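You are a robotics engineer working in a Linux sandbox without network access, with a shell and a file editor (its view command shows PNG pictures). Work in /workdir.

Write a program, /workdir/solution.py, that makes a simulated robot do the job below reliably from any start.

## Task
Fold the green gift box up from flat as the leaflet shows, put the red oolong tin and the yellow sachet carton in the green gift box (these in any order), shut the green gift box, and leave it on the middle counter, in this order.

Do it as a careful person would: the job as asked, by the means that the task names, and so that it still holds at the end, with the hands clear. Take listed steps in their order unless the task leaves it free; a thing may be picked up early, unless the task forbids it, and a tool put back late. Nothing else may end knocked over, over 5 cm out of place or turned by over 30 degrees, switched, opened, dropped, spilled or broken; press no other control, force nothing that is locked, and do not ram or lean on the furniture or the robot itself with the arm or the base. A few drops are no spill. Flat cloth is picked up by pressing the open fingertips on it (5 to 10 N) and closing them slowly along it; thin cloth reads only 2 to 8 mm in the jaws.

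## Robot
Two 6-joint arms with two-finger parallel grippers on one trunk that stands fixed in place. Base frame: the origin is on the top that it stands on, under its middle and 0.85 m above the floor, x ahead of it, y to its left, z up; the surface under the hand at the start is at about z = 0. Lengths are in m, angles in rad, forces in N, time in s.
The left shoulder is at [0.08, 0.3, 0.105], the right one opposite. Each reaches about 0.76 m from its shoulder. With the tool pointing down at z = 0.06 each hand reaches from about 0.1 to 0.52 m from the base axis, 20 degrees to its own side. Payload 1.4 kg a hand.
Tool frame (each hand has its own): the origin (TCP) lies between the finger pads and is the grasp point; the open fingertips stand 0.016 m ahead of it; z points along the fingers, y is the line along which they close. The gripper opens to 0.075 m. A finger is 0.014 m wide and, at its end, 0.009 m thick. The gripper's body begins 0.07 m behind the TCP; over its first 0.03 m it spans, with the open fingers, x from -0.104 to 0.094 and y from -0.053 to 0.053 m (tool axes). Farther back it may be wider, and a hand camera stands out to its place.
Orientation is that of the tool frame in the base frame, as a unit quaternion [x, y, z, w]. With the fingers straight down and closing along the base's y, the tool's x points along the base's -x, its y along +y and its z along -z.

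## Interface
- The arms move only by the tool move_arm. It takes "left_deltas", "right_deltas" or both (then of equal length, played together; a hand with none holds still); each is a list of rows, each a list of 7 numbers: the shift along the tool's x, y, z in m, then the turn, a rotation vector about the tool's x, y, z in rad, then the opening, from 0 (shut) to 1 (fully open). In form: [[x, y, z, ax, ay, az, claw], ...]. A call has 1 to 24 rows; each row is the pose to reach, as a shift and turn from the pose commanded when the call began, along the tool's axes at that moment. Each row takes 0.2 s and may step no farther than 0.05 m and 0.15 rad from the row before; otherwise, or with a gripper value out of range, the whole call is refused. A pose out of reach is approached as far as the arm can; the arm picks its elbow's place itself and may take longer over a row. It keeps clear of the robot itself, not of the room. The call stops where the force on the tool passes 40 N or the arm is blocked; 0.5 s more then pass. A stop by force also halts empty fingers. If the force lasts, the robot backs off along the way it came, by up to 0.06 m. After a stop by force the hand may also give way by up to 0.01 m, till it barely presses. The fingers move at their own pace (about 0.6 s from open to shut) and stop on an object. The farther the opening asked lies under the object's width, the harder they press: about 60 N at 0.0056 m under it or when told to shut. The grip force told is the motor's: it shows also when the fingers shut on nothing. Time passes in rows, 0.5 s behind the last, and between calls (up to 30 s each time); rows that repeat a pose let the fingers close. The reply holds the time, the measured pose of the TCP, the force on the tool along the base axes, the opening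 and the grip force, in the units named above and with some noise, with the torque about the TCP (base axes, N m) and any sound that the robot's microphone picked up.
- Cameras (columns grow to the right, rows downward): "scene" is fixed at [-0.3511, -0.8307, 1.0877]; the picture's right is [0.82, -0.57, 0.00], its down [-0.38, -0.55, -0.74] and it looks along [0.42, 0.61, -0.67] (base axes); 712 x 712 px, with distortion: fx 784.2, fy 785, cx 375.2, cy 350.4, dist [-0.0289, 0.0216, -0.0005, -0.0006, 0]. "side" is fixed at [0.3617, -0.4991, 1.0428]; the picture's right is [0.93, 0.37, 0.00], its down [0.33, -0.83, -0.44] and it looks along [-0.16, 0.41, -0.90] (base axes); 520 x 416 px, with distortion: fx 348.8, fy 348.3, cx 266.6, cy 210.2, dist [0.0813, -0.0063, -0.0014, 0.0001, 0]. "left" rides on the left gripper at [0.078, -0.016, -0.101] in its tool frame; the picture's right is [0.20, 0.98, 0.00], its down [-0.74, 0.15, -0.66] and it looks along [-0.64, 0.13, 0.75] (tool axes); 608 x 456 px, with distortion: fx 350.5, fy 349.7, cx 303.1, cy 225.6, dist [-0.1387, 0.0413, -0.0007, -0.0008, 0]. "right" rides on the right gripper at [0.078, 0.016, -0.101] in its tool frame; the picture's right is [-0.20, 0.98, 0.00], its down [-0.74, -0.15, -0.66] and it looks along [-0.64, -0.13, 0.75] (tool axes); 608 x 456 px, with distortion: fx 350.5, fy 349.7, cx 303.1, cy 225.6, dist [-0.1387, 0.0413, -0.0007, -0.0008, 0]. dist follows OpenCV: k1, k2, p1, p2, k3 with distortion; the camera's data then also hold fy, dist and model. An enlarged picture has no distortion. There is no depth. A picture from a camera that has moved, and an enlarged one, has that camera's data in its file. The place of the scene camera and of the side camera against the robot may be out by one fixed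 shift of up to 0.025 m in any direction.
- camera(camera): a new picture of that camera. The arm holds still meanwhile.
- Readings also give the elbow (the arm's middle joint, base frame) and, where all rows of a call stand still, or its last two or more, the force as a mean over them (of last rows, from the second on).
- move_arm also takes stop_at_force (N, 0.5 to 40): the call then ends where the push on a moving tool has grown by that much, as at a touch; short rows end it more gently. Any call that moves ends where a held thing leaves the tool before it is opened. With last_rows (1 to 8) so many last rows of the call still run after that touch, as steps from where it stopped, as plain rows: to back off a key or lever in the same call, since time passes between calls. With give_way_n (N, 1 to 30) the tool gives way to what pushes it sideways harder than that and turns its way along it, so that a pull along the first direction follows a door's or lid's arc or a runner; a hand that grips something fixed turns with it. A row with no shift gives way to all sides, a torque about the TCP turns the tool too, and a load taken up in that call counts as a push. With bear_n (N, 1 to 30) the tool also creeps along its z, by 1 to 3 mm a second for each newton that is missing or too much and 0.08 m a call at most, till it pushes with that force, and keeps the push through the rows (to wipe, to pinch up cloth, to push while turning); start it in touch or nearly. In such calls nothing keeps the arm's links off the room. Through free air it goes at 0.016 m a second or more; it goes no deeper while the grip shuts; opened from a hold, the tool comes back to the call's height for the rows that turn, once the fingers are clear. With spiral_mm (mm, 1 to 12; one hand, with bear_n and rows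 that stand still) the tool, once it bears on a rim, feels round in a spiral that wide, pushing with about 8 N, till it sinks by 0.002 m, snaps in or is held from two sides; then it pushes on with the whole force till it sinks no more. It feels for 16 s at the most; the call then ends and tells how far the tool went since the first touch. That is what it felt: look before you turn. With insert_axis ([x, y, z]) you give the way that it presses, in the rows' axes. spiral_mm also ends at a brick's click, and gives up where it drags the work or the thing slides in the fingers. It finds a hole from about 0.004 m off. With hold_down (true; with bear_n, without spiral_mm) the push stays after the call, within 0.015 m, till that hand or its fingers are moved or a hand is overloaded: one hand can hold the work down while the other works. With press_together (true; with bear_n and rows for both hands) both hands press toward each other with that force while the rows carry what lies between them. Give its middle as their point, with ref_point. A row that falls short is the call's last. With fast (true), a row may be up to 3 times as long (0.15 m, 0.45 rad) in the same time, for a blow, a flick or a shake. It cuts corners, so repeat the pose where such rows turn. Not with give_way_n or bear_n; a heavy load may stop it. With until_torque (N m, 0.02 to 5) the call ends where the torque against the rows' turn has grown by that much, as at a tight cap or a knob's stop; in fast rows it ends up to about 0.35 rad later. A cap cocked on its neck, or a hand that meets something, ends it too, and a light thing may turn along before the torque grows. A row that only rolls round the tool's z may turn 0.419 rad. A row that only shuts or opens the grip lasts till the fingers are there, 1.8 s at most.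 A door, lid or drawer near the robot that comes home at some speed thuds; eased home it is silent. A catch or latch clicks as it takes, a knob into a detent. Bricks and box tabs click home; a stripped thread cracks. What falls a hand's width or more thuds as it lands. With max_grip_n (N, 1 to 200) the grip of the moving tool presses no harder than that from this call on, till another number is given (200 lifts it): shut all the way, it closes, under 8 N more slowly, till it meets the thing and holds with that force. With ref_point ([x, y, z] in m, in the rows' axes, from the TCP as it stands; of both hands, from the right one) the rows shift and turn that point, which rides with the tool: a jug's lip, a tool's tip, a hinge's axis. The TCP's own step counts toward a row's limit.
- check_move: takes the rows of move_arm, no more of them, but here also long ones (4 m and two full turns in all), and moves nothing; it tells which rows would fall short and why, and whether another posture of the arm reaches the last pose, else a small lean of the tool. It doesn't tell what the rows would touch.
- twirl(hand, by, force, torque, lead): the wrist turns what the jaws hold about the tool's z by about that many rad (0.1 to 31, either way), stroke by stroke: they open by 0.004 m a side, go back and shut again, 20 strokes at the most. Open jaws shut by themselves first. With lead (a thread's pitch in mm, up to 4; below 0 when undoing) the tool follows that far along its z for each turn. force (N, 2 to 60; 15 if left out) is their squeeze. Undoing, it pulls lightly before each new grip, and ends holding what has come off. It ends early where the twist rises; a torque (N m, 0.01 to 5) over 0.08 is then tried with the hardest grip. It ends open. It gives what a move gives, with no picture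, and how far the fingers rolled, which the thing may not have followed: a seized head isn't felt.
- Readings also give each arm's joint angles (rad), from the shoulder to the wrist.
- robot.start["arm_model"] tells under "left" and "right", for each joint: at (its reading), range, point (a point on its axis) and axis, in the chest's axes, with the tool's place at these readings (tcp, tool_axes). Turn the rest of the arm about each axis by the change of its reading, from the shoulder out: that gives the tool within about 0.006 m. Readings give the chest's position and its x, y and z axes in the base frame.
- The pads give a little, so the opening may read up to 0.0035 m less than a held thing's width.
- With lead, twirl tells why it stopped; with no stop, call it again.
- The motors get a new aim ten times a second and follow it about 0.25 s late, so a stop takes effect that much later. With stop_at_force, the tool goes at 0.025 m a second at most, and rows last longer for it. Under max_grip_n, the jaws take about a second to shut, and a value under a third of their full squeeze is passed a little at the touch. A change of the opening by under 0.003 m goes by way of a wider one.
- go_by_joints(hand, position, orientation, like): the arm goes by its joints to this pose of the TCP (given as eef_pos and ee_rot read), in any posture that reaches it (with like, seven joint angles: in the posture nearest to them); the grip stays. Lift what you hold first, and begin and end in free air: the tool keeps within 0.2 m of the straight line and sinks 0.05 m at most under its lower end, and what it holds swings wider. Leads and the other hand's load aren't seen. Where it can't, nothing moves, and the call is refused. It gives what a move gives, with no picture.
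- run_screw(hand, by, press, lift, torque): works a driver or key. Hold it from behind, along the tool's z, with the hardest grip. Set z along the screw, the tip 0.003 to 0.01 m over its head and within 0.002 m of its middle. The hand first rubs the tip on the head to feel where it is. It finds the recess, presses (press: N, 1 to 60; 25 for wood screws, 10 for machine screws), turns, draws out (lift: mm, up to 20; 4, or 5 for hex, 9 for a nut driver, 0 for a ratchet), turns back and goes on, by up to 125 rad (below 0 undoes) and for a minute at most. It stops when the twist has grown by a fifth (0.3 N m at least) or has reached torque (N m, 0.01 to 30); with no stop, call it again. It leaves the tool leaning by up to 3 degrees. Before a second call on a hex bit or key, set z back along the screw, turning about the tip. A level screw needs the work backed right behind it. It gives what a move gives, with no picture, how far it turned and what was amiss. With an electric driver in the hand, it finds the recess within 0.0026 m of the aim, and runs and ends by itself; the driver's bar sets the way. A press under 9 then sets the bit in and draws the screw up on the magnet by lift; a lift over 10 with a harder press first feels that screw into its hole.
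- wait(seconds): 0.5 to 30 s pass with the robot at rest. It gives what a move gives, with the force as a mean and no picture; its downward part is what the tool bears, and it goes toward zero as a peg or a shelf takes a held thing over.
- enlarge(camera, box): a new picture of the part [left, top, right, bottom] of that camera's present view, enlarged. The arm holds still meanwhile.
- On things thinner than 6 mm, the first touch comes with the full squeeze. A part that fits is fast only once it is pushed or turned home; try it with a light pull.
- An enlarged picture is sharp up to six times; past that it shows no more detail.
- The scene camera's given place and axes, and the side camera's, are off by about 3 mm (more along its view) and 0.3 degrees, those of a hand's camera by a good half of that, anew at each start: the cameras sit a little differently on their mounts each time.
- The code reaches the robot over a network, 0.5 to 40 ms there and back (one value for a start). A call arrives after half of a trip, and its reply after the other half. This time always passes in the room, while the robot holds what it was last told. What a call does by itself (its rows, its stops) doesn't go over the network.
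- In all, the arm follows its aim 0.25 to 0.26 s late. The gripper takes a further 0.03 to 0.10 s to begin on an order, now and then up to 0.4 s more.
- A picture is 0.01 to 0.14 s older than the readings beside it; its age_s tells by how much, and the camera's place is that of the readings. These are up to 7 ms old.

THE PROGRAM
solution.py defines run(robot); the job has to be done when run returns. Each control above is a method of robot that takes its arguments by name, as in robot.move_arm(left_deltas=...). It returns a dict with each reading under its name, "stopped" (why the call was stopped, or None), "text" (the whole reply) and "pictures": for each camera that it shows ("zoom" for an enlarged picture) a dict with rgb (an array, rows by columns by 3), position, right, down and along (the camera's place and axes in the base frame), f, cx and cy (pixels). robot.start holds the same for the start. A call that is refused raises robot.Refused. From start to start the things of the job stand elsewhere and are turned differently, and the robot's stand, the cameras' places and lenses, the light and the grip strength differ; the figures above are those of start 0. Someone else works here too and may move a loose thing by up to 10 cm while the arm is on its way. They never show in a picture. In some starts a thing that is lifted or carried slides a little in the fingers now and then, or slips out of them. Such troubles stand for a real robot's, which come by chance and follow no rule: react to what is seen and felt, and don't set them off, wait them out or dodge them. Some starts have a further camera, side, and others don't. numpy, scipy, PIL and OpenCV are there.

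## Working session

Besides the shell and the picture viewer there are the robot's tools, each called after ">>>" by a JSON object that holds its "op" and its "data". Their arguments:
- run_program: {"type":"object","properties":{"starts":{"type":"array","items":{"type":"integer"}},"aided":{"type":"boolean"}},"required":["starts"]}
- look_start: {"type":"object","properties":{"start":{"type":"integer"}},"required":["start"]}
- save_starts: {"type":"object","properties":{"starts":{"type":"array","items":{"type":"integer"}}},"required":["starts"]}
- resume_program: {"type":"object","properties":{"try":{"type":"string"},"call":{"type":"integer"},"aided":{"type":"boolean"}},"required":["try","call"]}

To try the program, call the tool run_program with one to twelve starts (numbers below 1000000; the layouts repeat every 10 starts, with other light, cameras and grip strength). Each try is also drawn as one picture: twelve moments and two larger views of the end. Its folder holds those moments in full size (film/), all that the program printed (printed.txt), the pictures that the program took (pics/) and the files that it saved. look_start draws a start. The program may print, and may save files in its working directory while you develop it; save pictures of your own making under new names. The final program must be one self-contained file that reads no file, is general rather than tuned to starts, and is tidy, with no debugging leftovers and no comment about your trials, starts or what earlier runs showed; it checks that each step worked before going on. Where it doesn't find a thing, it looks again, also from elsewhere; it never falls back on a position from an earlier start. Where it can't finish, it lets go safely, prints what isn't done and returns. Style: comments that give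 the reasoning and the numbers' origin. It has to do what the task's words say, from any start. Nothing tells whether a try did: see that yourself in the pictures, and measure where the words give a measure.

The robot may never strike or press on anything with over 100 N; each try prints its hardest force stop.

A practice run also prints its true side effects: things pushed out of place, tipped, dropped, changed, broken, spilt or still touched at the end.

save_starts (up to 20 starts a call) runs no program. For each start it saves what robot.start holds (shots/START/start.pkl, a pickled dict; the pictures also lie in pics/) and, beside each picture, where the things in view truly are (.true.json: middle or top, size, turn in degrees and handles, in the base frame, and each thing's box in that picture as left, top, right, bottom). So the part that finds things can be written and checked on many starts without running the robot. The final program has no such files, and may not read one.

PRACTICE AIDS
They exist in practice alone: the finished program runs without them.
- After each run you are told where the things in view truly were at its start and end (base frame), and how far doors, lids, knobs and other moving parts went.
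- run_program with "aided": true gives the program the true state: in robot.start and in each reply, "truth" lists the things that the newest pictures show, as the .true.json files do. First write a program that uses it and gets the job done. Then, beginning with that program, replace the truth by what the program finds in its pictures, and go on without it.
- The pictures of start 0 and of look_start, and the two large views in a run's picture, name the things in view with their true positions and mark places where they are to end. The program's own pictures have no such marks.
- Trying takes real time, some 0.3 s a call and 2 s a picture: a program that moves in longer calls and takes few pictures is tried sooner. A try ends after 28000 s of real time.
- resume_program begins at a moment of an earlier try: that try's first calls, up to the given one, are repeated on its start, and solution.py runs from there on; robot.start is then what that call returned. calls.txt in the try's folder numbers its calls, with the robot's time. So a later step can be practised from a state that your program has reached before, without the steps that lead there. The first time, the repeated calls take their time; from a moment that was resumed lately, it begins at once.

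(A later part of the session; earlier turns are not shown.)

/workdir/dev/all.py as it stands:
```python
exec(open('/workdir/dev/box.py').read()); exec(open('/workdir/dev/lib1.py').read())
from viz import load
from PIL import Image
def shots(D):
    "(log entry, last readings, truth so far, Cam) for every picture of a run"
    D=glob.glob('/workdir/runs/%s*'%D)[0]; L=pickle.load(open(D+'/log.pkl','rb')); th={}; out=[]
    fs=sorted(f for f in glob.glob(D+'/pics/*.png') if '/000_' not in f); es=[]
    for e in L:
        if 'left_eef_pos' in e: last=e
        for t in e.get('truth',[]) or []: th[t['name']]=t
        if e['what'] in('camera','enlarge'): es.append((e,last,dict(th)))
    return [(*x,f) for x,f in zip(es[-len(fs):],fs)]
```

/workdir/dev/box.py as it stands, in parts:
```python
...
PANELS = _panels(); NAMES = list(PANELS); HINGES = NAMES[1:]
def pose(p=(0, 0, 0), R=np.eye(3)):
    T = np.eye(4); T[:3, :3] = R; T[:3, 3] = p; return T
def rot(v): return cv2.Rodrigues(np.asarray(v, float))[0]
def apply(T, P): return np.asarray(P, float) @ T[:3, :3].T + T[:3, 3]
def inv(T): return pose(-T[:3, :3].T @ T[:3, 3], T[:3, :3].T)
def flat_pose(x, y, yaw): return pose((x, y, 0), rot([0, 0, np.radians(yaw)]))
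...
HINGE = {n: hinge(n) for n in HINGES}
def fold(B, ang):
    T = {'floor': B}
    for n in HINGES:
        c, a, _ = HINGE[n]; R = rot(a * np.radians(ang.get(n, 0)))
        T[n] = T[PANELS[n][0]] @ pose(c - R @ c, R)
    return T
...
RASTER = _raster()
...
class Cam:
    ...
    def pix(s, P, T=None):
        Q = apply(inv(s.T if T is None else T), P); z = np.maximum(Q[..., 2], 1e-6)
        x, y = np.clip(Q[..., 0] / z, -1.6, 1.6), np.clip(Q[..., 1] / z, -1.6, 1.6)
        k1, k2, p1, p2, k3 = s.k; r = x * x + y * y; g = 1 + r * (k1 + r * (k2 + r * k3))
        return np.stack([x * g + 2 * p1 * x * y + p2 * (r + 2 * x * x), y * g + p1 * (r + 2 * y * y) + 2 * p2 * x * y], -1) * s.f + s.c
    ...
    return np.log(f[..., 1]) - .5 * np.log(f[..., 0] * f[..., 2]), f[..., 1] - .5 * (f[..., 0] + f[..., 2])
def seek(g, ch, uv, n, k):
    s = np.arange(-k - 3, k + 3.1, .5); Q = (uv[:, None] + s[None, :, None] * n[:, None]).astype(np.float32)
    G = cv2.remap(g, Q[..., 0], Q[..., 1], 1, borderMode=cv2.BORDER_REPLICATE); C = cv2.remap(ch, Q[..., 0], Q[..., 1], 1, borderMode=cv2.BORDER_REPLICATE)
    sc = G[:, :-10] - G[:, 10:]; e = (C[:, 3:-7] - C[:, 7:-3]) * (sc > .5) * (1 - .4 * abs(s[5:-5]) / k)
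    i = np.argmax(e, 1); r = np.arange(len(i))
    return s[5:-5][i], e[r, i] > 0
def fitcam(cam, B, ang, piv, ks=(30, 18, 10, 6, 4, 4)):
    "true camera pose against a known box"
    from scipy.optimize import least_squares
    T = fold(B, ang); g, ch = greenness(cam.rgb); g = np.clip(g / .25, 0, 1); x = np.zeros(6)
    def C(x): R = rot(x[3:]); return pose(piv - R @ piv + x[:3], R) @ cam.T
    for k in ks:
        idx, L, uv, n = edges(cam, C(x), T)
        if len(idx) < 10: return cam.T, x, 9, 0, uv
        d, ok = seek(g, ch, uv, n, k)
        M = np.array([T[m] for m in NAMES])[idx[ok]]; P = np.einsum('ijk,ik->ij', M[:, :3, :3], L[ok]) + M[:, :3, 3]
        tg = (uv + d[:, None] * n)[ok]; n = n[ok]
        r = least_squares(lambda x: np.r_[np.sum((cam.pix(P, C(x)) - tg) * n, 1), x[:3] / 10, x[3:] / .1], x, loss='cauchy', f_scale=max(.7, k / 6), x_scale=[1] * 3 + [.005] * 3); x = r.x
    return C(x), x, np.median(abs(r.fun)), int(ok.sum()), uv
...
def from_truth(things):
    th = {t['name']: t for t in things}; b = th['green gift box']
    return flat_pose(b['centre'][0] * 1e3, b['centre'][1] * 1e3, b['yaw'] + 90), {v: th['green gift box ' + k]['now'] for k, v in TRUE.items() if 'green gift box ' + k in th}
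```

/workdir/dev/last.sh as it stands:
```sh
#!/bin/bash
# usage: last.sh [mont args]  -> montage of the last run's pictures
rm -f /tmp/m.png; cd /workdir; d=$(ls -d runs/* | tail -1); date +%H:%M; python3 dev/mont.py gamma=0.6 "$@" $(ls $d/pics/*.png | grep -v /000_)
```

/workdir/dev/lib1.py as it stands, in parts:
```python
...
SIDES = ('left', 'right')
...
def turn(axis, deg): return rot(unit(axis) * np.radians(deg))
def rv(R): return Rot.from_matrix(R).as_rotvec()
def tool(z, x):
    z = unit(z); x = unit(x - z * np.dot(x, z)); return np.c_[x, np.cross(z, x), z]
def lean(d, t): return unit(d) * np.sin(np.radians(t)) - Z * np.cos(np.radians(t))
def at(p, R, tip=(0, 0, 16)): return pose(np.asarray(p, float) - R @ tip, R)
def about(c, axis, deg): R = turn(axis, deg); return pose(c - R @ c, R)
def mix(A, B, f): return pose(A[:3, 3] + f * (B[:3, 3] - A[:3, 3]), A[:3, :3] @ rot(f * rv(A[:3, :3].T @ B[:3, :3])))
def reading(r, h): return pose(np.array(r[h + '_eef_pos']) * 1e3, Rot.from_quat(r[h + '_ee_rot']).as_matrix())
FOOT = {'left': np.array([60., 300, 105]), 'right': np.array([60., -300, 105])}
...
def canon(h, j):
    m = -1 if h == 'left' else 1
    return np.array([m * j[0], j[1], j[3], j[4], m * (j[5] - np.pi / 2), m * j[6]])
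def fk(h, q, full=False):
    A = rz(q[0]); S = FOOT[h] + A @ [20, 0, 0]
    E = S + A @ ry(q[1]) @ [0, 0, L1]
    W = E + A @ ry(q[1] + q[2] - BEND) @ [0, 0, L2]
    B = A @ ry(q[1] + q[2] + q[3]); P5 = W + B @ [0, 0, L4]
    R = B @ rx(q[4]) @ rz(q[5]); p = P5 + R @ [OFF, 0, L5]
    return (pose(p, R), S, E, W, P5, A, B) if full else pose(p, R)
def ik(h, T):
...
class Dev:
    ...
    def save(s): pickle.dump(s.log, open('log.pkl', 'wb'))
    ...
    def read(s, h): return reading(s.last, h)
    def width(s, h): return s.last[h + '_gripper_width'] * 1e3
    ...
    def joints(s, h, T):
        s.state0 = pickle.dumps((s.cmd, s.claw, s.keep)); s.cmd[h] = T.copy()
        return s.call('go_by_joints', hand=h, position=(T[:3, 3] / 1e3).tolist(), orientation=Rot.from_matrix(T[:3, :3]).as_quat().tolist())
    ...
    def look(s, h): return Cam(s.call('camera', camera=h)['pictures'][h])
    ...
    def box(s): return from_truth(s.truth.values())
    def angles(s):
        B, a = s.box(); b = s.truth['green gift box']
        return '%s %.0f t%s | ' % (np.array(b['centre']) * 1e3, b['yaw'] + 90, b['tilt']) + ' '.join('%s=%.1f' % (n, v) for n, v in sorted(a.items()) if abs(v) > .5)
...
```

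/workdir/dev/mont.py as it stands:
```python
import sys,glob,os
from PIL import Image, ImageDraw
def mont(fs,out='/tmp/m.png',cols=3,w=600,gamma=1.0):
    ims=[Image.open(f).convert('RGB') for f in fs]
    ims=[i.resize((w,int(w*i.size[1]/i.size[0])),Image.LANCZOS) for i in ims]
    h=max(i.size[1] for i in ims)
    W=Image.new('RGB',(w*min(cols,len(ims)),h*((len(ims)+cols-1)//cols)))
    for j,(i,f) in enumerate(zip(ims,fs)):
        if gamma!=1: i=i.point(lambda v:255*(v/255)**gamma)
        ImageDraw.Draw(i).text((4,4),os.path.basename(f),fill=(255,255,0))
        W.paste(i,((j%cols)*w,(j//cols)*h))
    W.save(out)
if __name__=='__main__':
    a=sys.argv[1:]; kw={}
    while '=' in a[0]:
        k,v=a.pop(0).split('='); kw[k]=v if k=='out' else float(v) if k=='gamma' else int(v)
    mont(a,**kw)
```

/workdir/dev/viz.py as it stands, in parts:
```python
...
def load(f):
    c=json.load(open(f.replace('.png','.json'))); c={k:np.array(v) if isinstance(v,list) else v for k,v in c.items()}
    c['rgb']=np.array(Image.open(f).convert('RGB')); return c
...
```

```bash
cd /workdir/dev && cat > cal.py <<'EOF'
from all import *
np.set_printoptions(precision=2,suppress=True,linewidth=200)
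out={}
for D in ('013_start3','013_start4'):
    rows=[]
    for e,last,th,f in shots(D):
        h=e['kw']['camera']; cam=Cam(load(f)); B,a=from_truth(th.values()); M=reading(last,h)
        t=time.time(); C,x,m,n,uv=fitcam(cam,B,{},M[:3,3],ks=(40,25,14,8,5,4,4))
        q=canon(h,last[h+'_joint angles'])
        rows.append((h,q,M,C@inv(cam.T)@M,m,n))
        if D[-1]=='3': print(h[0],np.degrees(q).round(),x[:3],np.degrees(x[3:]),'%.2f'%m,n,'%.2f'%(time.time()-t))
    out[D]=rows
pickle.dump(out,open('/tmp/cal.pkl','wb'))
EOF
python3 cal.py
```

```text
l [-54. -18. 134.  50. -11.  16.] [-4.53 -2.92  3.93] [-0.61 -2.23  0.3 ] 0.03 198 0.26
l [-55.   8. 107.  80.  11.  76.] [ 1.35 -3.78  0.93] [-0.56 -2.66  0.14] 0.03 179 0.12
l [-56.  20.  94.  70.   5.  47.] [ 3.36 -8.43 11.2 ] [ 3.44  1.2  -0.67] 0.51 141 0.13
l [-38.  -3. 119.  61.   5. -46.] [-2.93 -2.16  2.3 ] [ 0.37 -2.21  0.37] 0.06 193 0.11
l [-65.  -1. 121.  50.  -6. 109.] [-4.23 -3.84  5.28] [-0.8  -1.53  0.31] 0.10 173 0.14
l [-47.  22. 100.  78.   9.   3.] [-11.73   2.29 -11.66] [ -3.24 -16.67  -0.86] 0.62 125 0.24
l [-21. -35. 140.  61.  23. -34.] [-2.42  1.31  0.16] [ 0.52 -2.24  0.3 ] 0.02 231 0.12
l [-66.   6. 110.  60.   4.  14.] [-4.05 -3.9   2.08] [-0.5  -2.13  0.27] 0.02 154 0.13
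l [ -62.   19.   85.   75.    2. -100.] [-6.82 -6.27  1.02] [-0.51 -2.32 -0.08] 0.02 230 0.12
l [-67.  15.  95.  70.  -0.  -1.] [-3.29 -4.76  0.76] [-0.25 -2.15  0.69] 0.01 214 0.11
l [-45. -18. 129.  65.   5. 111.] [-0.31 -3.52  5.78] [-0.08 -2.19  0.19] 0.02 262 0.13
l [-54.  30.  80.  82.  21. -41.] [-0.85 -3.74 -2.12] [ 0.06 -2.28  0.07] 0.04 214 0.11
l [-52. -18. 130.  57.  -4. -57.] [-4.86 -2.8   3.77] [-0.24 -2.02  0.25] 0.03 201 0.11
r [62. 24. 73. 81. -0. 21.] [-8.69 12.05 -4.11] [ 2.93 -0.19 -3.06] 0.02 216 0.12
r [ 72.  38.  63.  82.   9. -55.] [-13.43   9.02  -8.65] [ 2.29 -0.35 -3.77] 0.03 171 0.13
r [ 58.  28.  81.  76. -22.  19.] [-5.88 12.61 -4.98] [ 1.51 -0.41 -3.22] 0.03 216 0.14
r [ 36.  13. 106.  68. -40.   7.] [-1.94  6.92 -2.08] [ 1.66 -1.22 -3.15] 0.03 225 0.12
r [ 74.  20.  86.  74.  12. -34.] [-14.59  10.94  -7.79] [ 3.17  0.02 -3.3 ] 0.02 224 0.12
r [63. 37. 64. 82.  6. 96.] [-4.82  9.72 -5.63] [ 2.44 -0.64 -3.38] 0.02 196 0.12
r [ 69.  14.  93.  68.   7. -93.] [-12.28   7.29  -4.33] [ 2.85 -0.05 -3.41] 0.05 220 0.12
r [ 62.  23.  89.  64. -12. -69.] [-10.74   8.63  -2.52] [ 1.68 -0.21 -3.24] 0.03 153 0.14
r [ 37.  -4. 118.  61. -34.  27.] [-2.59  6.8   0.32] [ 2.2  -0.97 -2.54] 0.01 273 0.13
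r [ 72.  30.  76.  76.  -0. -29.] [-12.78  10.99  -6.78] [ 2.29 -0.05 -3.48] 0.02 149 0.12
r [ 63.  19.  87.  73.  -6. -73.] [-11.16  10.72  -4.76] [ 2.13 -0.3  -3.46] 0.03 183 0.13
r [ 51.   8. 106.  49. -25. 108.] [-3.75  4.81  1.9 ] [ 2.36 -0.01 -2.35] 0.03 246 0.13
r [ 41.  -3. 123.  46. -29.  89.] [-2.65  4.56  3.06] [ 2.29 -0.54 -2.42] 0.02 202 0.11
r [72. 31. 80. 80. 21.  4.] [-11.48  10.21 -11.3 ] [ 3.76 -0.58 -3.19] 0.02 163 0.13
```

```bash
cd /workdir/dev && python3 - <<'EOF'
s=open('box.py').read()
a=s.index('def seek'); b=s.index('def fitcam')
s=s[:a]+'''def seek(g, ch, uv, n, k):
    s = np.arange(-k - 4, k + 4.1, .5); Q = (uv[:, None] + s[None, :, None] * n[:, None]).astype(np.float32)
    G, C = (cv2.remap(im, Q[..., 0], Q[..., 1], 1, borderMode=cv2.BORDER_REPLICATE) for im in (g, ch))
    e = (C[:, 6:-10] - C[:, 10:-6]) * (G[:, 3:-13] - G[:, 13:-3] > .5) * (1 - .4 * abs(s[8:-8]) / k)
    i = np.argmax(e, 1); r = np.arange(len(i))[:, None]; j = i[:, None] + np.arange(3, 13)
    w = np.maximum(C[r, j] - C[r, j + 1], 0) ** 2 + 1e-9
    return np.sum(w * (s[j] + .25), 1) / w.sum(1), e[r[:, 0], i] > 0
'''+s[b:]
open('box.py','w').write(s)
EOF
python3 cal.py >/dev/null; cat > cal2.py <<'EOF'
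from all import *
from scipy.optimize import least_squares
np.set_printoptions(precision=2,suppress=True,linewidth=200)
out=pickle.load(open('/tmp/cal.pkl','rb'))
def gravq(h,q):
    T,S,E,W,P5,A,B=fk(h,q,True); ax=[Z,A[:,1],A[:,1],A[:,1],B[:,0],T[:3,2]]; pt=[FOOT[h],S,E,W,P5,P5]
    ms=[(1.2,(S+E)/2,2),(1.,(E+W)/2,3),(.5,(W+P5)/2,4),(.4,P5,5),(.8,P5+T[:3,2]*70,6)]
    return np.array([sum(np.cross(p-pt[j],[0,0,-9.81*m])@ax[j] for m,p,k in ms if j<k)/1e3 for j in range(6)])
for D,rows in out.items():
    print(np.array([r[4] for r in rows]))
    for mode in (0,1,2):
      good=[r for r in rows if r[4]<.35]
      def res(x):
        o=[]
        for h,q,M,T,m,n in good:
            y=x[3:].reshape(2,-1)[int(h=='right')]
            dq=y[:6]/57.3
            if mode>=1: dq=dq+np.r_[0,y[9:13],0]*gravq(h,q)/57.3
            P=fk(h,q+dq)@inv(fk(h,q))@M@pose(y[6:9],rot(y[13:16]/57.3*(mode>=2)))
            Tt=flat_pose(x[0],x[1],x[2])@T
            o.append(np.r_[P[:3,3]-Tt[:3,3],np.degrees(rv(P[:3,:3]@Tt[:3,:3].T))*3])
        return np.r_[np.ravel(o),x[:3]/1,x[3:]/10]
      r=least_squares(res,np.zeros(35)); o=r.fun[:6*len(good)].reshape(-1,6)
      print(D,mode,'rms',np.sqrt((o**2).mean(0))/[1,1,1,3,3,3],r.x[:3]); print(r.x[3:].reshape(2,-1))
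EOF
python3 cal2.py
```

```text
[0.3  0.24 0.6  0.3  0.32 0.57 0.33 0.23 0.29 0.2  0.24 0.31 0.28 0.25 0.29 0.35 0.28 0.19 0.24 0.35 0.25 0.22 0.24 0.26 0.33 0.24 0.26]
013_start3 0 rms [0.88 0.72 1.2  0.39 0.42 0.29] [7.62 0.92 1.06]
[[ -0.32  -0.47   2.25  -3.28  -1.65  -1.5    0.95   0.95 -10.68  -0.    -0.     0.    -0.    -0.     0.     0.  ]
 [  0.67   0.44   0.49  -3.54  -0.95   2.8   -1.89   0.66  -1.06   0.     0.     0.     0.     0.     0.     0.  ]]
013_start3 1 rms [0.88 0.74 0.81 0.37 0.25 0.28] [3.99 0.82 0.4 ]
[[-1.03 -1.45  1.82 -2.44 -1.6  -1.57  0.79  0.83 -6.72  0.13 -0.05  0.92  0.63  0.    0.    0.  ]
 [ 0.99 -3.35 -2.56 -3.89 -0.83  3.91 -2.63 -0.03 -0.55  0.31  0.82 -1.    1.18  0.    0.    0.  ]]
013_start3 2 rms [0.88 0.76 0.8  0.34 0.24 0.29] [3.89 0.94 0.42]
[[-1.03 -1.4   2.05 -2.47 -1.59  0.42  0.78 -0.68 -7.11  0.12 -0.08  0.91  0.38 -0.04 -0.14 -2.  ]
 [ 1.06 -3.35 -2.27 -3.87 -0.73  2.99 -2.6   0.71 -0.34  0.31  0.75 -0.79  1.2  -0.19  0.07  0.96]]
[0.27 0.3  0.33 0.12 0.38 0.17 0.23 0.18 0.23 0.25 0.2  0.17 0.27 0.12 0.27 0.9  0.2  0.18 0.2  0.25 0.22 0.28 0.2  0.4  0.25 0.17 0.26 0.25]
013_start4 0 rms [0.78 0.68 0.81 0.3  0.32 0.15] [ 0.31 -1.13  0.64]
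[[ 0.6  -0.22  1.11 -0.32  0.39  0.37 -2.01 -0.27 -2.68  0.   -0.    0.    0.   -0.   -0.    0.  ]
 [-0.4   0.93  0.06  0.93  0.22 -1.51 -0.26 -0.19 -2.86  0.    0.    0.    0.    0.    0.    0.  ]]
013_start4 1 rms [0.7  0.58 0.6  0.25 0.23 0.16] [-0.61 -1.12  0.59]
[[ 0.52 -1.04 -0.7   0.3   0.45  0.31 -2.24 -0.21 -0.24  0.11  0.28  0.48  0.68 -0.   -0.    0.  ]
 [-0.3  -0.59 -5.03  1.31  0.18 -1.35 -0.22 -0.75 -0.62  0.13  0.88  0.3   1.34  0.    0.    0.  ]]
013_start4 2 rms [0.71 0.56 0.64 0.18 0.2  0.17] [-0.6  -1.18  0.53]
[[ 0.48 -1.07 -0.91  0.25  0.41  0.45 -2.19 -0.33 -0.    0.1   0.31  0.45  0.88  0.09  0.18 -0.13]
 [-0.26 -0.46 -4.01  1.18  0.39 -2.01 -0.3  -0.05 -1.83  0.13  0.73  0.03  0.44 -0.02 -0.35  0.75]]
```

```bash
cd /workdir/dev && cat > lag.py <<'EOF'
from all import *
np.set_printoptions(precision=2,suppress=True,linewidth=200)
exec(open('cal2.py').read().split('out=')[0].split('np.set')[0]); 
def gravq(h,q):
    T,S,E,W,P5,A,B=fk(h,q,True); ax=[Z,A[:,1],A[:,1],A[:,1],B[:,0],T[:3,2]]; pt=[FOOT[h],S,E,W,P5,P5]
    ms=[(1.2,(S+E)/2,2),(1.,(E+W)/2,3),(.5,(W+P5)/2,4),(.4,P5,5),(.8,P5+T[:3,2]*70,6)]
    return np.array([sum(np.cross(p-pt[j],[0,0,-9.81*m])@ax[j] for m,p,k in ms if j<k)/1e3 for j in range(6)])
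for D in ('013_start3','013_start4'):
  L=pickle.load(open('../runs/%s/log.pkl'%D,'rb'))
  for h in SIDES:
    A=[]
    for a,b in zip(L,L[1:]):
        if b['what']=='move_arm' and h+'_deltas' in b['kw']:
            a=[x for x in L if x['n']<b['n'] and 'left_eef_pos' in x][-1]
            c=pickle.loads(b['state'])[0][h]; qc=ik(h,c)[0]; q=ik(h,reading(b,h))[0]; q0=ik(h,reading(a,h))[0]
            A.append(np.r_[np.degrees(q-qc),np.degrees(q-q0),gravq(h,q)])
    A=np.array(A); print(D,h)
    for j in range(6):
        up=A[A[:,6+j]>.7,j]; dn=A[A[:,6+j]<-.7,j]; st=A[abs(A[:,6+j])<.7,j]
        print(' j%d'%(j+1),'up',len(up),'%.2f+-%.2f'%(up.mean(),up.std()) if len(up) else '','dn',len(dn),'%.2f+-%.2f'%(dn.mean(),dn.std()) if len(dn) else '','still %.2f..%.2f'%(st.min(),st.max()) if len(st) else '')
EOF
python3 lag.py
```

```text
013_start3 left
 j1 up 0  dn 0  still -0.42..0.34
 j2 up 8 -0.07+-0.34 dn 8 0.07+-0.23 still -0.20..0.21
 j3 up 12 -0.22+-0.22 dn 12 0.33+-0.33 still -0.40..0.05
 j4 up 13 -1.08+-0.87 dn 12 1.32+-0.36 still -0.21..-0.00
 j5 up 1 -0.45+-0.00 dn 2 0.40+-0.04 still -0.87..0.58
 j6 up 5 -0.61+-0.19 dn 6 0.43+-0.11 still -0.48..0.60
013_start3 right
 j1 up 0  dn 0  still -0.20..0.22
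 j2 up 1 0.04+-0.00 dn 0  still -0.47..0.63
 j3 up 8 -0.30+-0.30 dn 7 0.35+-0.53 still -0.34..0.30
 j4 up 7 -1.18+-0.71 dn 10 1.03+-0.47 still -0.70..0.51
 j5 up 3 -0.48+-0.07 dn 4 0.53+-0.18 still -0.59..0.75
 j6 up 5 -0.59+-0.12 dn 7 0.55+-0.11 still -0.75..0.74
013_start4 left
 j1 up 0  dn 0  still -0.38..0.31
 j2 up 7 -0.16+-0.14 dn 6 0.13+-0.24 still -0.47..0.29
 j3 up 14 -0.18+-0.17 dn 14 0.37+-0.26 still -0.04..-0.04
 j4 up 14 -1.39+-0.34 dn 13 1.42+-0.20 still 0.01..0.97
 j5 up 4 -0.61+-0.08 dn 4 0.52+-0.07 still -0.66..0.70
 j6 up 7 -0.48+-0.10 dn 6 0.52+-0.19 still -0.47..0.79
013_start4 right
 j1 up 0  dn 0  still -0.38..0.20
 j2 up 2 -0.09+-0.02 dn 2 0.52+-0.10 still -0.48..0.47
 j3 up 10 -0.27+-0.43 dn 9 0.38+-0.46 still -0.33..0.38
 j4 up 9 -1.21+-0.66 dn 10 1.05+-0.56 still -0.96..1.02
 j5 up 6 -0.49+-0.15 dn 4 0.43+-0.17 still -0.65..0.91
 j6 up 6 -0.40+-0.13 dn 6 0.35+-0.09 still -0.66..0.38
```

```bash
cd /workdir/dev
cat > lib2.py <<'EOF'
SLACK = np.radians([.35, .2, .35, 1.35, .52, .48])
def gravq(h, q):
    T, S, E, W, P5, A, B = fk(h, q, True); ax = [Z, A[:, 1], A[:, 1], A[:, 1], B[:, 0], T[:3, 2]]; pt = [FOOT[h], S, E, W, P5, P5]
    ms = [(1.2, (S + E) / 2, 2), (1., (E + W) / 2, 3), (.5, (W + P5) / 2, 4), (.4, P5, 5), (.8, P5 + T[:3, 2] * 70, 6)]
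    return np.array([sum(9.81 * m * ((p - pt[j])[0] * ax[j][1] - (p - pt[j])[1] * ax[j][0]) for m, p, k in ms if j < k) / 1e3 for j in range(6)])
def off(h, y, q): return np.radians(y[:6] + np.r_[0, y[9:13], 0] * gravq(h, q))
def true(d, h, M=None):
    q = ik(h, d.read(h) if M is None else M)[0]; return fk(h, q + off(h, d.keep['cal'][h], q))
def move(d, step=35, rad=.08, hold=0, ff=True, **kw):
    ways = {h: kw.pop(h) for h in SIDES if h in kw}; rows = {h: [] for h in ways}; K = d.keep
    for h in ways: K.setdefault('aim', {}).setdefault(h, true(d, h)); K.setdefault('dir', {}).setdefault(h, np.zeros(6))
    cur = {h: (K['aim'][h], d.claw[h]) for h in ways}
    for i in range(len(next(iter(ways.values())))):
        nxt = {}
        for h in ways:
            w = ways[h][i]; w = w if isinstance(w, tuple) else (w, None)
            nxt[h] = tuple(c if x is None else x for c, x in zip(cur[h], w))
        k = max(1, *[int(np.ceil(max(np.linalg.norm(nxt[h][0][:3, 3] - cur[h][0][:3, 3]) / step, np.linalg.norm(rv(cur[h][0][:3, :3].T @ nxt[h][0][:3, :3])) / rad) - 1e-9)) for h in ways])
        for j in range(1, k + 1):
            for h in ways: rows[h].append((mix(cur[h][0], nxt[h][0], j / k), cur[h][1] + j / k * (nxt[h][1] - cur[h][1])))
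        cur = nxt
    out = {}
    for h in ways:
        qr = ik(h, d.read(h))[0]; e = K['dir'][h]; out[h] = []; low = 9
        for T, c in rows[h]:
            q, m = ik(h, T); low = min(low, m); q = q - off(h, K['cal'][h], q)
            go = abs(q - qr) > .0015
            e = np.where(go, np.sign(q - qr), e * .5); qr = np.where(go, q, qr)
            out[h].append((fk(h, q + e * SLACK * ff), c))
        if low < .03: print('!! reach', h, round(low, 2))
        K['dir'][h] = e; K['aim'][h] = cur[h][0]
    r = d.go(step=49, rad=.148, hold=hold, **out, **kw)
    if r['stopped']:
        for h in SIDES: K['aim'][h] = true(d, h)
    return r
def travel(d, h, T, claw=None, up=120):
    "up, over by joints, down"
    A = d.keep.get('aim', {}).get(h, true(d, h)); lift = lambda T: pose([0, 0, max(0, up - T[2, 3])]) @ T
    if A[2, 3] < up - 1: move(d, **{h: [lift(A)]})
    q = ik(h, lift(T))[0]; d.joints(h, fk(h, q - off(h, d.keep['cal'][h], q))); d.keep.setdefault('aim', {})[h] = lift(T)
    move(d, **{h: [(T, claw)]})
def st(d, h, tag=''):
    T, A = true(d, h), d.keep['aim'][h]
    print(d.n, tag, h[0], 'tip', apply(T, [0, 0, 16]), 'err', apply(T, [0, 0, 16]) - apply(A, [0, 0, 16]), np.degrees(rv(T[:3, :3] @ A[:3, :3].T)), 'F', np.round(d.last[h + '_wrist_force']), 'w%.1f' % d.width(h), 'g%.0f' % d.last[h + '_finger_force'])
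def up(z): return pose([0, 0, z])
def home(d, h): travel(d, h, pose([300, 290 if h == 'left' else -290, 130], np.diag([-1., 1, -1])), up=130)
EOF
cat > b.sh <<'EOF'
#!/bin/bash
cd /workdir/dev; cat box.py lib1.py lib2.py "$@" > ../solution.py; python3 -m py_compile ../solution.py
EOF
sed -i "1s|.*|exec(open('/workdir/dev/box.py').read()); exec(open('/workdir/dev/lib1.py').read()); exec(open('/workdir/dev/lib2.py').read())|" all.py
cat > cal3.py <<'EOF'
from all import *
from scipy.optimize import least_squares
np.set_printoptions(precision=2,suppress=True,linewidth=200)
out=pickle.load(open('/tmp/cal.pkl','rb')); C={}
mu=np.r_[np.zeros(9),.15,.5,.4,.8]; sg=np.r_[[2.5]*6,[1.5]*3,.1,.3,.5,.5]
for D,rows in out.items():
    good=[r for r in rows if r[4]<.42]
    def res(x):
        o=[]
        for h,q,M,T,m,n in good:
            y=x[3:].reshape(2,-1)[int(h=='right')]; q=ik(h,M)[0]
            P=fk(h,q+off(h,y,q))@pose(y[6:9]); Tt=flat_pose(*x[:3])@T
            o.append(np.r_[P[:3,3]-Tt[:3,3],np.degrees(rv(P[:3,:3]@Tt[:3,:3].T))*3])
        return np.r_[np.ravel(o),x[:3]/.3,((x[3:].reshape(2,-1)-mu)/sg).ravel()]
    r=least_squares(res,np.zeros(29)); o=r.fun[:6*len(good)].reshape(-1,6)
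    print(D,'rms',np.sqrt((o**2).mean(0))/[1,1,1,3,3,3],r.x[:3]); print(r.x[3:].reshape(2,-1))
    C[int(D[-1])]=dict(zip(SIDES,r.x[3:].reshape(2,-1)))
pickle.dump(C,open('cal.pkl','wb'))
EOF
python3 cal3.py
cat > clr.py <<'EOF'
from all import *
def _grip():
    F=[]
    for b in np.arange(0,80,5.):
        x0=-np.interp(b,[0,8,50,75],[7,7,50,100]); t=np.interp(b,[0,27,72],[8,8,22])
        for x in np.linspace(x0,7,max(2,int((7-x0)/8)+2)):
            for y in (0,t): F.append((x,y,16-b))
    Bd=[(x,y,16-b) for x in np.linspace(-102,8,12) for y in np.linspace(-45,45,10) for b in (86,105)]
    Bd+=[(78+x,y,-101+z) for x in(-14,0,14) for y in(-30,-15,0,15,30) for z in(-14,0,14)]+[(x,y,-115) for x in range(0,70,10) for y in(-15,15)]
    Bd+=[(-44+30*np.cos(a),30*np.sin(a),16-b) for a in np.arange(0,6.28,.5) for b in range(110,240,12)]
    return np.array(F),np.array(Bd,float)
FING,BODY=_grip()
def points(T,w):
    F=np.r_[FING+[0,w/2,0],(FING+[0,w/2,0])*[1,-1,1]]; return apply(T,np.r_[F,BODY]),np.r_[16-F[:,2],16-BODY[:,2]]
DT=[cv2.distanceTransform(np.pad((RASTER[::2,::2]!=i).astype(np.uint8),200,constant_values=1),cv2.DIST_L2,5)/2 for i in range(len(NAMES))]
def pdist(P,T,n):
    Q=apply(inv(T[n]),P); D=DT[NAMES.index(n)]
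    d=D[np.clip((Q[:,1]+330)*2,0,D.shape[0]-1).astype(int),np.clip((Q[:,0]+220)*2,0,D.shape[1]-1).astype(int)]
    return np.hypot(d,np.maximum(abs(Q[:,2]-1.5)-1.5,0))
def arm_points(h,T):
    q,m=ik(h,T); _,S,E,W,P5,_,_=fk(h,q,True); f=np.linspace(0,1,8)[:,None]
    return np.r_[S+f*(E-S),E+f*(W-E),W+f*(P5-W)],q,m
def report(h,T,w,B,ang,skip=(),leaf=400):
    P,b=points(T,w); TT=fold(B,ang); A,q,m=arm_points(h,T); o={}
    for n in NAMES:
        d=pdist(P,TT,n); o[n]=min((d[b>30] if n in skip else d).min(),pdist(A,TT,n).min()-35)
    o['table']=P[b>30,2].min(); r=np.hypot(P[:,0],P[:,1]); o['post']=min((r-np.where(P[:,2]<70,45,22)).min(),np.hypot(A[:,0],A[:,1]).min()-57)
    o['leaf']=((leaf+P[:,2]*.45-P[:,0])*.91).min()
    return 'q%s m%.2f '%(np.degrees(q).round().astype(int),m)+' '.join('%s:%.0f'%x for x in sorted(o.items(),key=lambda x:x[1])[:4] if x[1]<30)
EOF
cat > prim.py <<'EOF'
REACH = {'front': 61.1, 'tuck': 53.9, 'innerL': 58.5, 'innerR': 58.5}
def span_path(P, n, along, cam, side=0, phi=50, gap=4.5, press=2.5):
    "P: pose of the parent; returns poses (hover, down, roll...)"
    c, a, out = HINGE[n]; L = REACH[n]; a, out = P[:3, :3] @ a, P[:3, :3] @ out; c = apply(P, c) + a * along
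    x = a * np.sign(a @ cam); R = turn(a, -2.2) @ tool(lean(-x, side), x)
    low = np.array([7 * np.sign(side), 0, 16]); piv = c + out * (L + gap - 83) + Z * 1.5
    T0 = at(piv, R, low + [0, -45.5 * np.sign(R[:, 1] @ out), 0]); A = 83 - L - gap; way = []
    for f in np.linspace(0, phi, int(phi / 3) + 1):
        s = np.radians(f); D = A * np.cos(s) + np.sqrt(L * L - (A * np.sin(s)) ** 2)
        way.append(up(-press) @ about(piv, a, f) @ pose(-out * (83 - D) / 2) @ T0)
    return T0, way
EOF
python3 - <<'EOF'
from clr import *
exec(open('prim.py').read())
B=flat_pose(110,30,0)
for h,cam in(('left',Y),('right',-Y)):
    T0,way=span_path(B,'tuck',0,cam,phi=60)
    for T in way[::5]: print(h,report(h,T,70,B,{},skip=NAMES))
EOF
```

```text
013_start3 rms [1.17 1.05 0.76 0.46 0.33 0.3 ] [0.78 0.13 0.23]
[[-1.63 -2.03 -0.47 -1.7  -1.58 -1.98  0.55  0.73 -3.57  0.17  0.29  1.07  0.96]
 [ 1.28 -4.07 -0.01 -4.11 -0.84  4.33 -2.66  0.19 -0.62  0.33  0.48 -0.32  1.16]]
013_start4 rms [0.99 1.12 1.15 0.81 0.38 0.18] [-0.06 -0.19  0.09]
[[ 0.83 -0.63 -3.04  0.6   0.67  1.26 -1.58 -0.22  0.78  0.1   0.6  -0.12  1.17]
 [-0.54 -0.72 -2.07  1.06  0.2  -1.08 -0.25 -0.65 -0.56  0.13  0.41  0.53  1.03]]
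left q[-47  38  79  64   2  43] m0.41 leaf:14 tuck:29
left q[-53  28  94  51 -10  38] m0.65 leaf:25
left q[-59  21 106  38 -24  34] m0.87 lid:26 table:29
left q[-66  18 116  25 -38  32] m0.87 lid:18 table:21
left q[-72  19 125  10 -54  31] m0.60 lid:7 table:10 wingR:14 back:17
right q[ 52  50  58  73  -2 -38] m0.26 leaf:14 tuck:29
right q[ 57  39  76  58  11 -33] m0.52 leaf:25
right q[ 63  32  89  45  25 -30] m0.74 lid:26 table:29
right q[ 69  29 100  33  39 -27] m0.85 lid:18 table:21
right q[ 75  29 108  20  55 -27] m0.58 lid:7 table:10 wingL:14 back:17
```

```bash
cd /workdir/dev && cat >> prim.py <<'EOF'
def seen(d, h):
    "box pose in this hand's calibrated frame (truth angles)"
    B, a = d.box(); cam = d.look(h); M = d.read(h); T = true(d, h)
    cam.T = T @ pose(d.keep['cal'][h][6:9]) @ inv(M) @ cam.T
    B, a = d.box(); C, x, m, n, uv = fitcam(cam, B, a, T[:3, 3], ks=(14, 8, 5, 4))
    print(d.n, 'seen', h[0], x[:3], np.degrees(x[3:]), '%.2f' % m, n)
    return cam.T @ inv(C) @ B if m < .5 and n > 30 else B
def slide(d, h, to, spot=(40, 0)):
    B = d.box()[0]; R = tool(-Z, [-.3, 1 if h == 'left' else -1, 0]); G = inv(B) @ at(apply(B, [*spot, 3]), R)
    travel(d, h, up(12) @ B @ G, 1); move(d, step=4, **{h: [up(-3) @ B @ G]}); st(d, h, 'press')
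    move(d, step=10, rad=.03, **{h: [up(-3) @ to @ G]}); st(d, h, 'slid'); move(d, **{h: [up(40) @ to @ G]})
def span(d, h, n, along, cam, side=0, phi=50, grip=4, press=2.5, watch=None):
    B, a = d.box(); T0, way = span_path(fold(B, a)[PANELS[n][0]], n, along, cam, side)
    travel(d, h, up(15) @ T0, 1); B = seen(d, h)
    T0, way = span_path(fold(B, a)[PANELS[n][0]], n, along, cam, side, phi, press=press)
    move(d, step=4, **{h: [up(-press) @ T0]}); st(d, h, 'down')
    move(d, max_grip_n=grip, **{h: [(way[0], 0)]}); st(d, h, 'shut'); d.look(h)
    for part in (way[1:4], way[4:10], way[10:]):
        if part: move(d, **{h: part}); st(d, h, 'roll'); d.look(h); print(d.angles())
    move(d, **{h: [(up(6) @ way[-1], 1)]}); move(d, **{h: [up(60) @ way[-1]]}); d.look(h); print(d.angles())
EOF
cat > e6.py <<'EOF'
def run(robot):
    d = Dev(robot); d.keep['cal'] = pickle.load(open('/workdir/dev/cal.pkl', 'rb'))[3]
    try:
        slide(d, 'left', flat_pose(110, 20, 0)); d.look('left'); print(d.angles())
        span(d, 'left', 'tuck', 0, Y)
    finally:
        d.save()
EOF
./b.sh prim.py e6.py
```

```text
(no output)
```

>>> {"op": "run_program", "data": {"starts": [3], "aided": true}}

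```text
start 3: the program ran to its end; ended at 19 s after 22 calls; force stops 0; side effects: none; picture: runs/014_start3/film.png
truly, at the start (base frame, m): green gift box middle [0.133, 0.041, 0.002], turned -84.0 degrees; red oolong tin middle [0.328, 0.323, 0.009], turned -174.0 degrees; green gift box inside top [0.137, 0.041, 0.003], turned -84.0 degrees; yellow sachet carton middle [0.315, -0.208, 0.009], turned -25.0 degrees; middle counter top [0.23, 0.02, 0.0], turned -90.0 degrees; gift box leaflet middle [0.498, 0.119, 0.133], turned -90.0 degrees; green gift box left lid wing middle [0.284, 0.152, 0.002], turned to 0.0 degrees (shut 90.0, open 0.0); green gift box tuck flap middle [0.371, 0.067, 0.002], turned to -0.0 degrees (shut 90.0, open 0.0); green gift box left back ear middle [0.202, 0.152, 0.002], turned to 0.0 degrees (shut 90.0, open 0.0); green gift box lid middle [0.294, 0.059, 0.002], turned to -0.0 degrees (shut 90.0, open 0.0); green gift box right lid wing middle [0.305, -0.035, 0.002], turned to 0.0 degrees (shut 90.0, open 0.0); green gift box right inner wall middle [0.153, -0.139, 0.002], turned to -0.0 degrees (shut 90.0, open 0.0); green gift box left inner wall middle [0.113, 0.221, 0.002], turned to -0.0 degrees (shut 90.0, open 0.0); green gift box right back ear middle [0.224, -0.052, 0.002], turned to 0.0 degrees (shut 90.0, open 0.0); green gift box left wall top middle [0.117, 0.188, 0.002], turned to -0.0 degrees (shut 90.0, open 0.0); green gift box back wall middle [0.215, 0.05, 0.002], turned to -0.0 degrees (shut 90.0, open 0.0)
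truly, at the end (base frame, m): green gift box middle [0.126, 0.037, 0.002], turned -84.0 degrees; red oolong tin middle [0.328, 0.323, 0.009], turned -174.0 degrees; green gift box inside top [0.13, 0.038, 0.003], turned -84.0 degrees; yellow sachet carton middle [0.315, -0.208, 0.009], turned -25.0 degrees; middle counter top [0.23, 0.02, 0.0], turned -90.0 degrees; green gift box lid middle [0.287, 0.055, 0.002], turned to 0.0 degrees (shut 90.0, open 0.0); green gift box tuck flap middle [0.363, 0.063, 0.002], turned to 0.7 degrees (shut 90.0, open 0.0); green gift box right lid wing middle [0.297, -0.039, 0.002], turned to 0.2 degrees (shut 90.0, open 0.0); green gift box left lid wing middle [0.277, 0.149, 0.002], turned to 0.1 degrees (shut 90.0, open 0.0); green gift box back wall middle [0.207, 0.046, 0.002], turned to -0.0 degrees (shut 90.0, open 0.0); gift box leaflet middle [0.498, 0.119, 0.133], turned -90.0 degrees; green gift box right back ear middle [0.217, -0.056, 0.002], turned to 0.0 degrees (shut 90.0, open 0.0); green gift box left back ear middle [0.195, 0.148, 0.002], turned to 0.2 degrees (shut 90.0, open 0.0); green gift box right outer wall middle [0.138, -0.076, 0.002], turned to 0.0 degrees (shut 90.0, open 0.0); green gift box left outer wall middle [0.113, 0.151, 0.002], turned to 0.0 degrees (shut 90.0, open 0.0); green gift box right wall top middle [0.142, -0.11, 0.002], turned to -0.0 degrees (shut 90.0, open 0.0)
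truly, parts that move: green gift box left lid wing turns from 90 (shut) to 0 (open) degrees: 0 at the start, 0 to 0.1 on the way, 0.1 at the end; green gift box tuck flap turns from 90 (shut) to 0 (open) degrees: -0 at the start, -0 to 0.7 on the way, 0.7 at the end; green gift box left back ear turns from 90 (shut) to 0 (open) degrees: 0 at the start, 0 to 0.2 on the way, 0.2 at the end; green gift box lid turns from 90 (shut) to 0 (open) degrees: -0 at the start, -0 to -0 on the way, 0 at the end; green gift box right lid wing turns from 90 (shut) to 0 (open) degrees: 0 at the start, 0 to 0.2 on the way, 0.2 at the end; green gift box right inner wall turns from 90 (shut) to 0 (open) degrees: -0 at the start, -0 to -0 on the way, -0 at the end; green gift box left inner wall turns from 90 (shut) to 0 (open) degrees: -0 at the start, -0 to -0 on the way, -0 at the end; green gift box right back ear turns from 90 (shut) to 0 (open) degrees: 0 at the start, 0 to 0 on the way, 0 at the end
3 press l tip [172.3  45.3   2.9] err [-0.5  0.1  2.9] [-0.6 -0.2  0.2] F [ 1. -3. 19.] w75.3 g0
4 slid l tip [155.6  32.8   5.5] err [ 5.6 12.8  5.5] [ 3.  -2.1 -1.1] F [3. 5. 8.] w74.7 g0
[122.  37.   2.] 6 t0 | 
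10 seen l [0.2 5.7 2.8] [-0.1 -0.2  0.4] 0.22 130
11 down l tip [351.3  55.7  -1.5] err [-2.  -0.   2.4] [ 0.4 -0.  -0.1] F [ 3. -2.  9.] w74.9 g0
12 shut l tip [351.   57.   -1.2] err [-0.1  1.4  2.6] [0.  0.4 0.3] F [ 3. -6.  8.] w69.5 g4
14 roll l tip [346.1  56.7   4.7] err [-4.5  1.2  1.5] [ 0.4  0.4 -0.1] F [ 2. -2.  5.] w50.7 g1
[125.  37.   2.] 6 t0 | tuck=0.7
16 roll l tip [342.5  51.6  14.1] err [-2.5 -3.4 -1.7] [-0.4  0.4 -0.6] F [ 4. -6.  0.] w23.7 g0
[129.  37.   2.] 6 t0 | tuck=0.7
18 roll l tip [331.2  51.7  22.6] err [-1.9 -2.  -2.6] [-0.4  0.7 -0.7] F [ 2. -4. -1.] w0.1 g0
[129.  37.   2.] 6 t0 | tuck=0.7
[126.  37.   2.] 6 t0 | tuck=0.7
```

```bash
cd /workdir; dev/last.sh cols=4 w=450
```

```text
09:31
```

View /tmp/m.png

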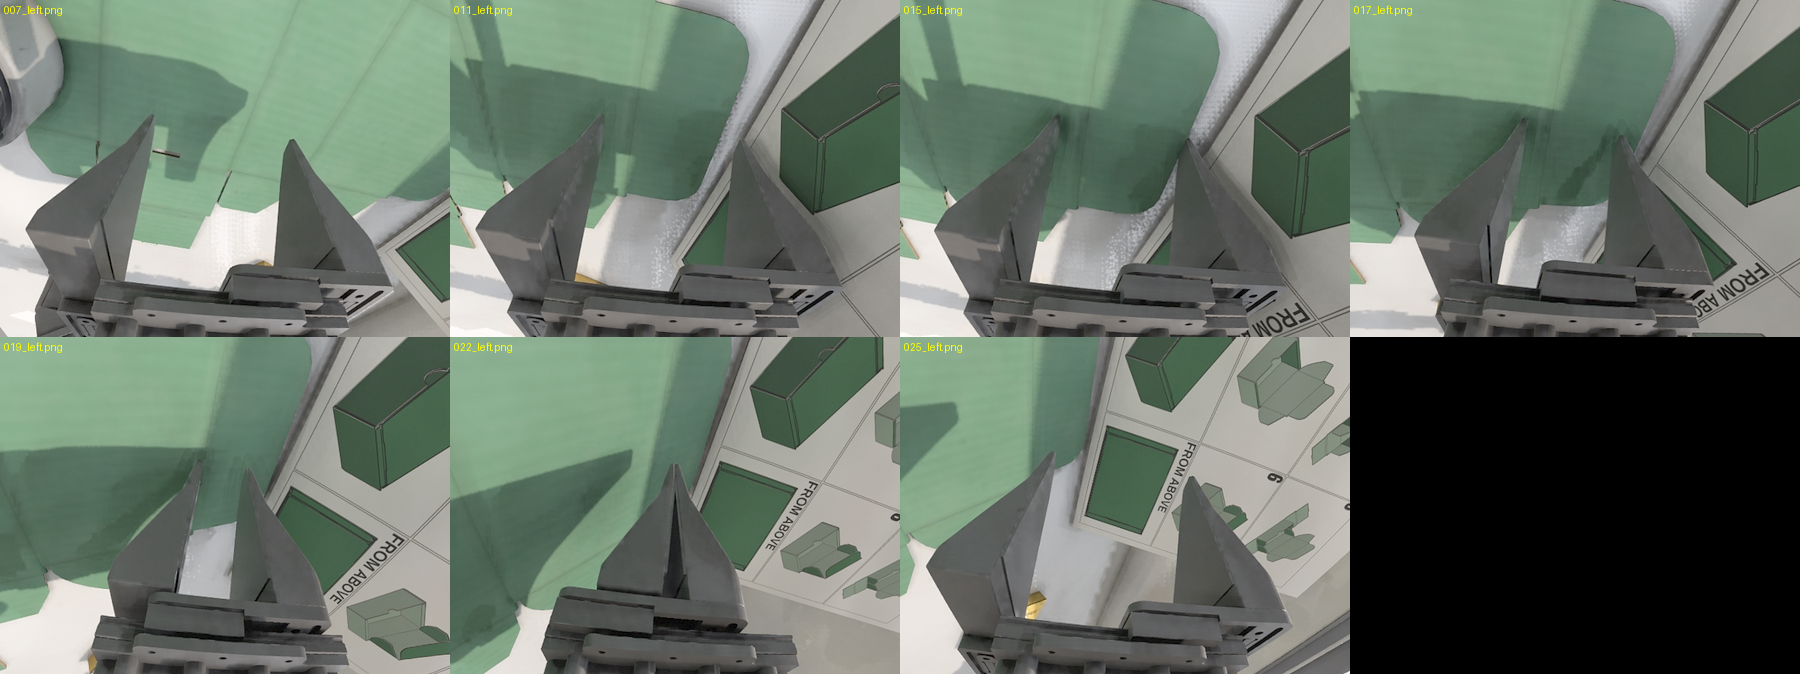

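```bash
cd /workdir/dev && python3 - <<'EOF'
from all import *
S=shots('014'); ims=[]
cal=pickle.load(open('cal.pkl','rb'))[3]
for e,last,th,f in S[1:4]:
    cam=Cam(load(f)); B,a=from_truth(th.values()); M=reading(last,'left')
    C,x,m,n,uv=fitcam(cam,B,a,M[:3,3]); T=C@inv(cam.T)@M; w=last['left_gripper_width']*1e3
    print(m,n,[apply(inv(B)@T,[0,s*w/2,16]) for s in(-1,1)])
    im=cv2.resize(cam.rgb[120:260,160:460],None,fx=5,fy=5,interpolation=cv2.INTER_CUBIC)
    for s in(-1,1):
        P=cam.pix(apply(M,[[xx,s*(w/2+yy),16] for xx,yy in((-7,0),(7,0),(7,8),(-7,8))])); cv2.polylines(im,[((P+.5-[160,120])*5).astype(np.int32)],True,(255,0,0))
    ims.append(im)
Image.fromarray(np.vstack(ims[:2])).save('/tmp/m.png')
EOF
```

```text
0.2185452237711272 130 [array([196.6,   8.4,  25.1]), array([271.6,   9. ,  22.6])]
0.25877629377344935 113 [array([196.3,   1.4,   6.3]), array([265.8,   1.6,   3.6])]
0.23576938726035784 102 [array([197.9,   1.1,   7.3]), array([248.2,   0.7,  13.4])]
```

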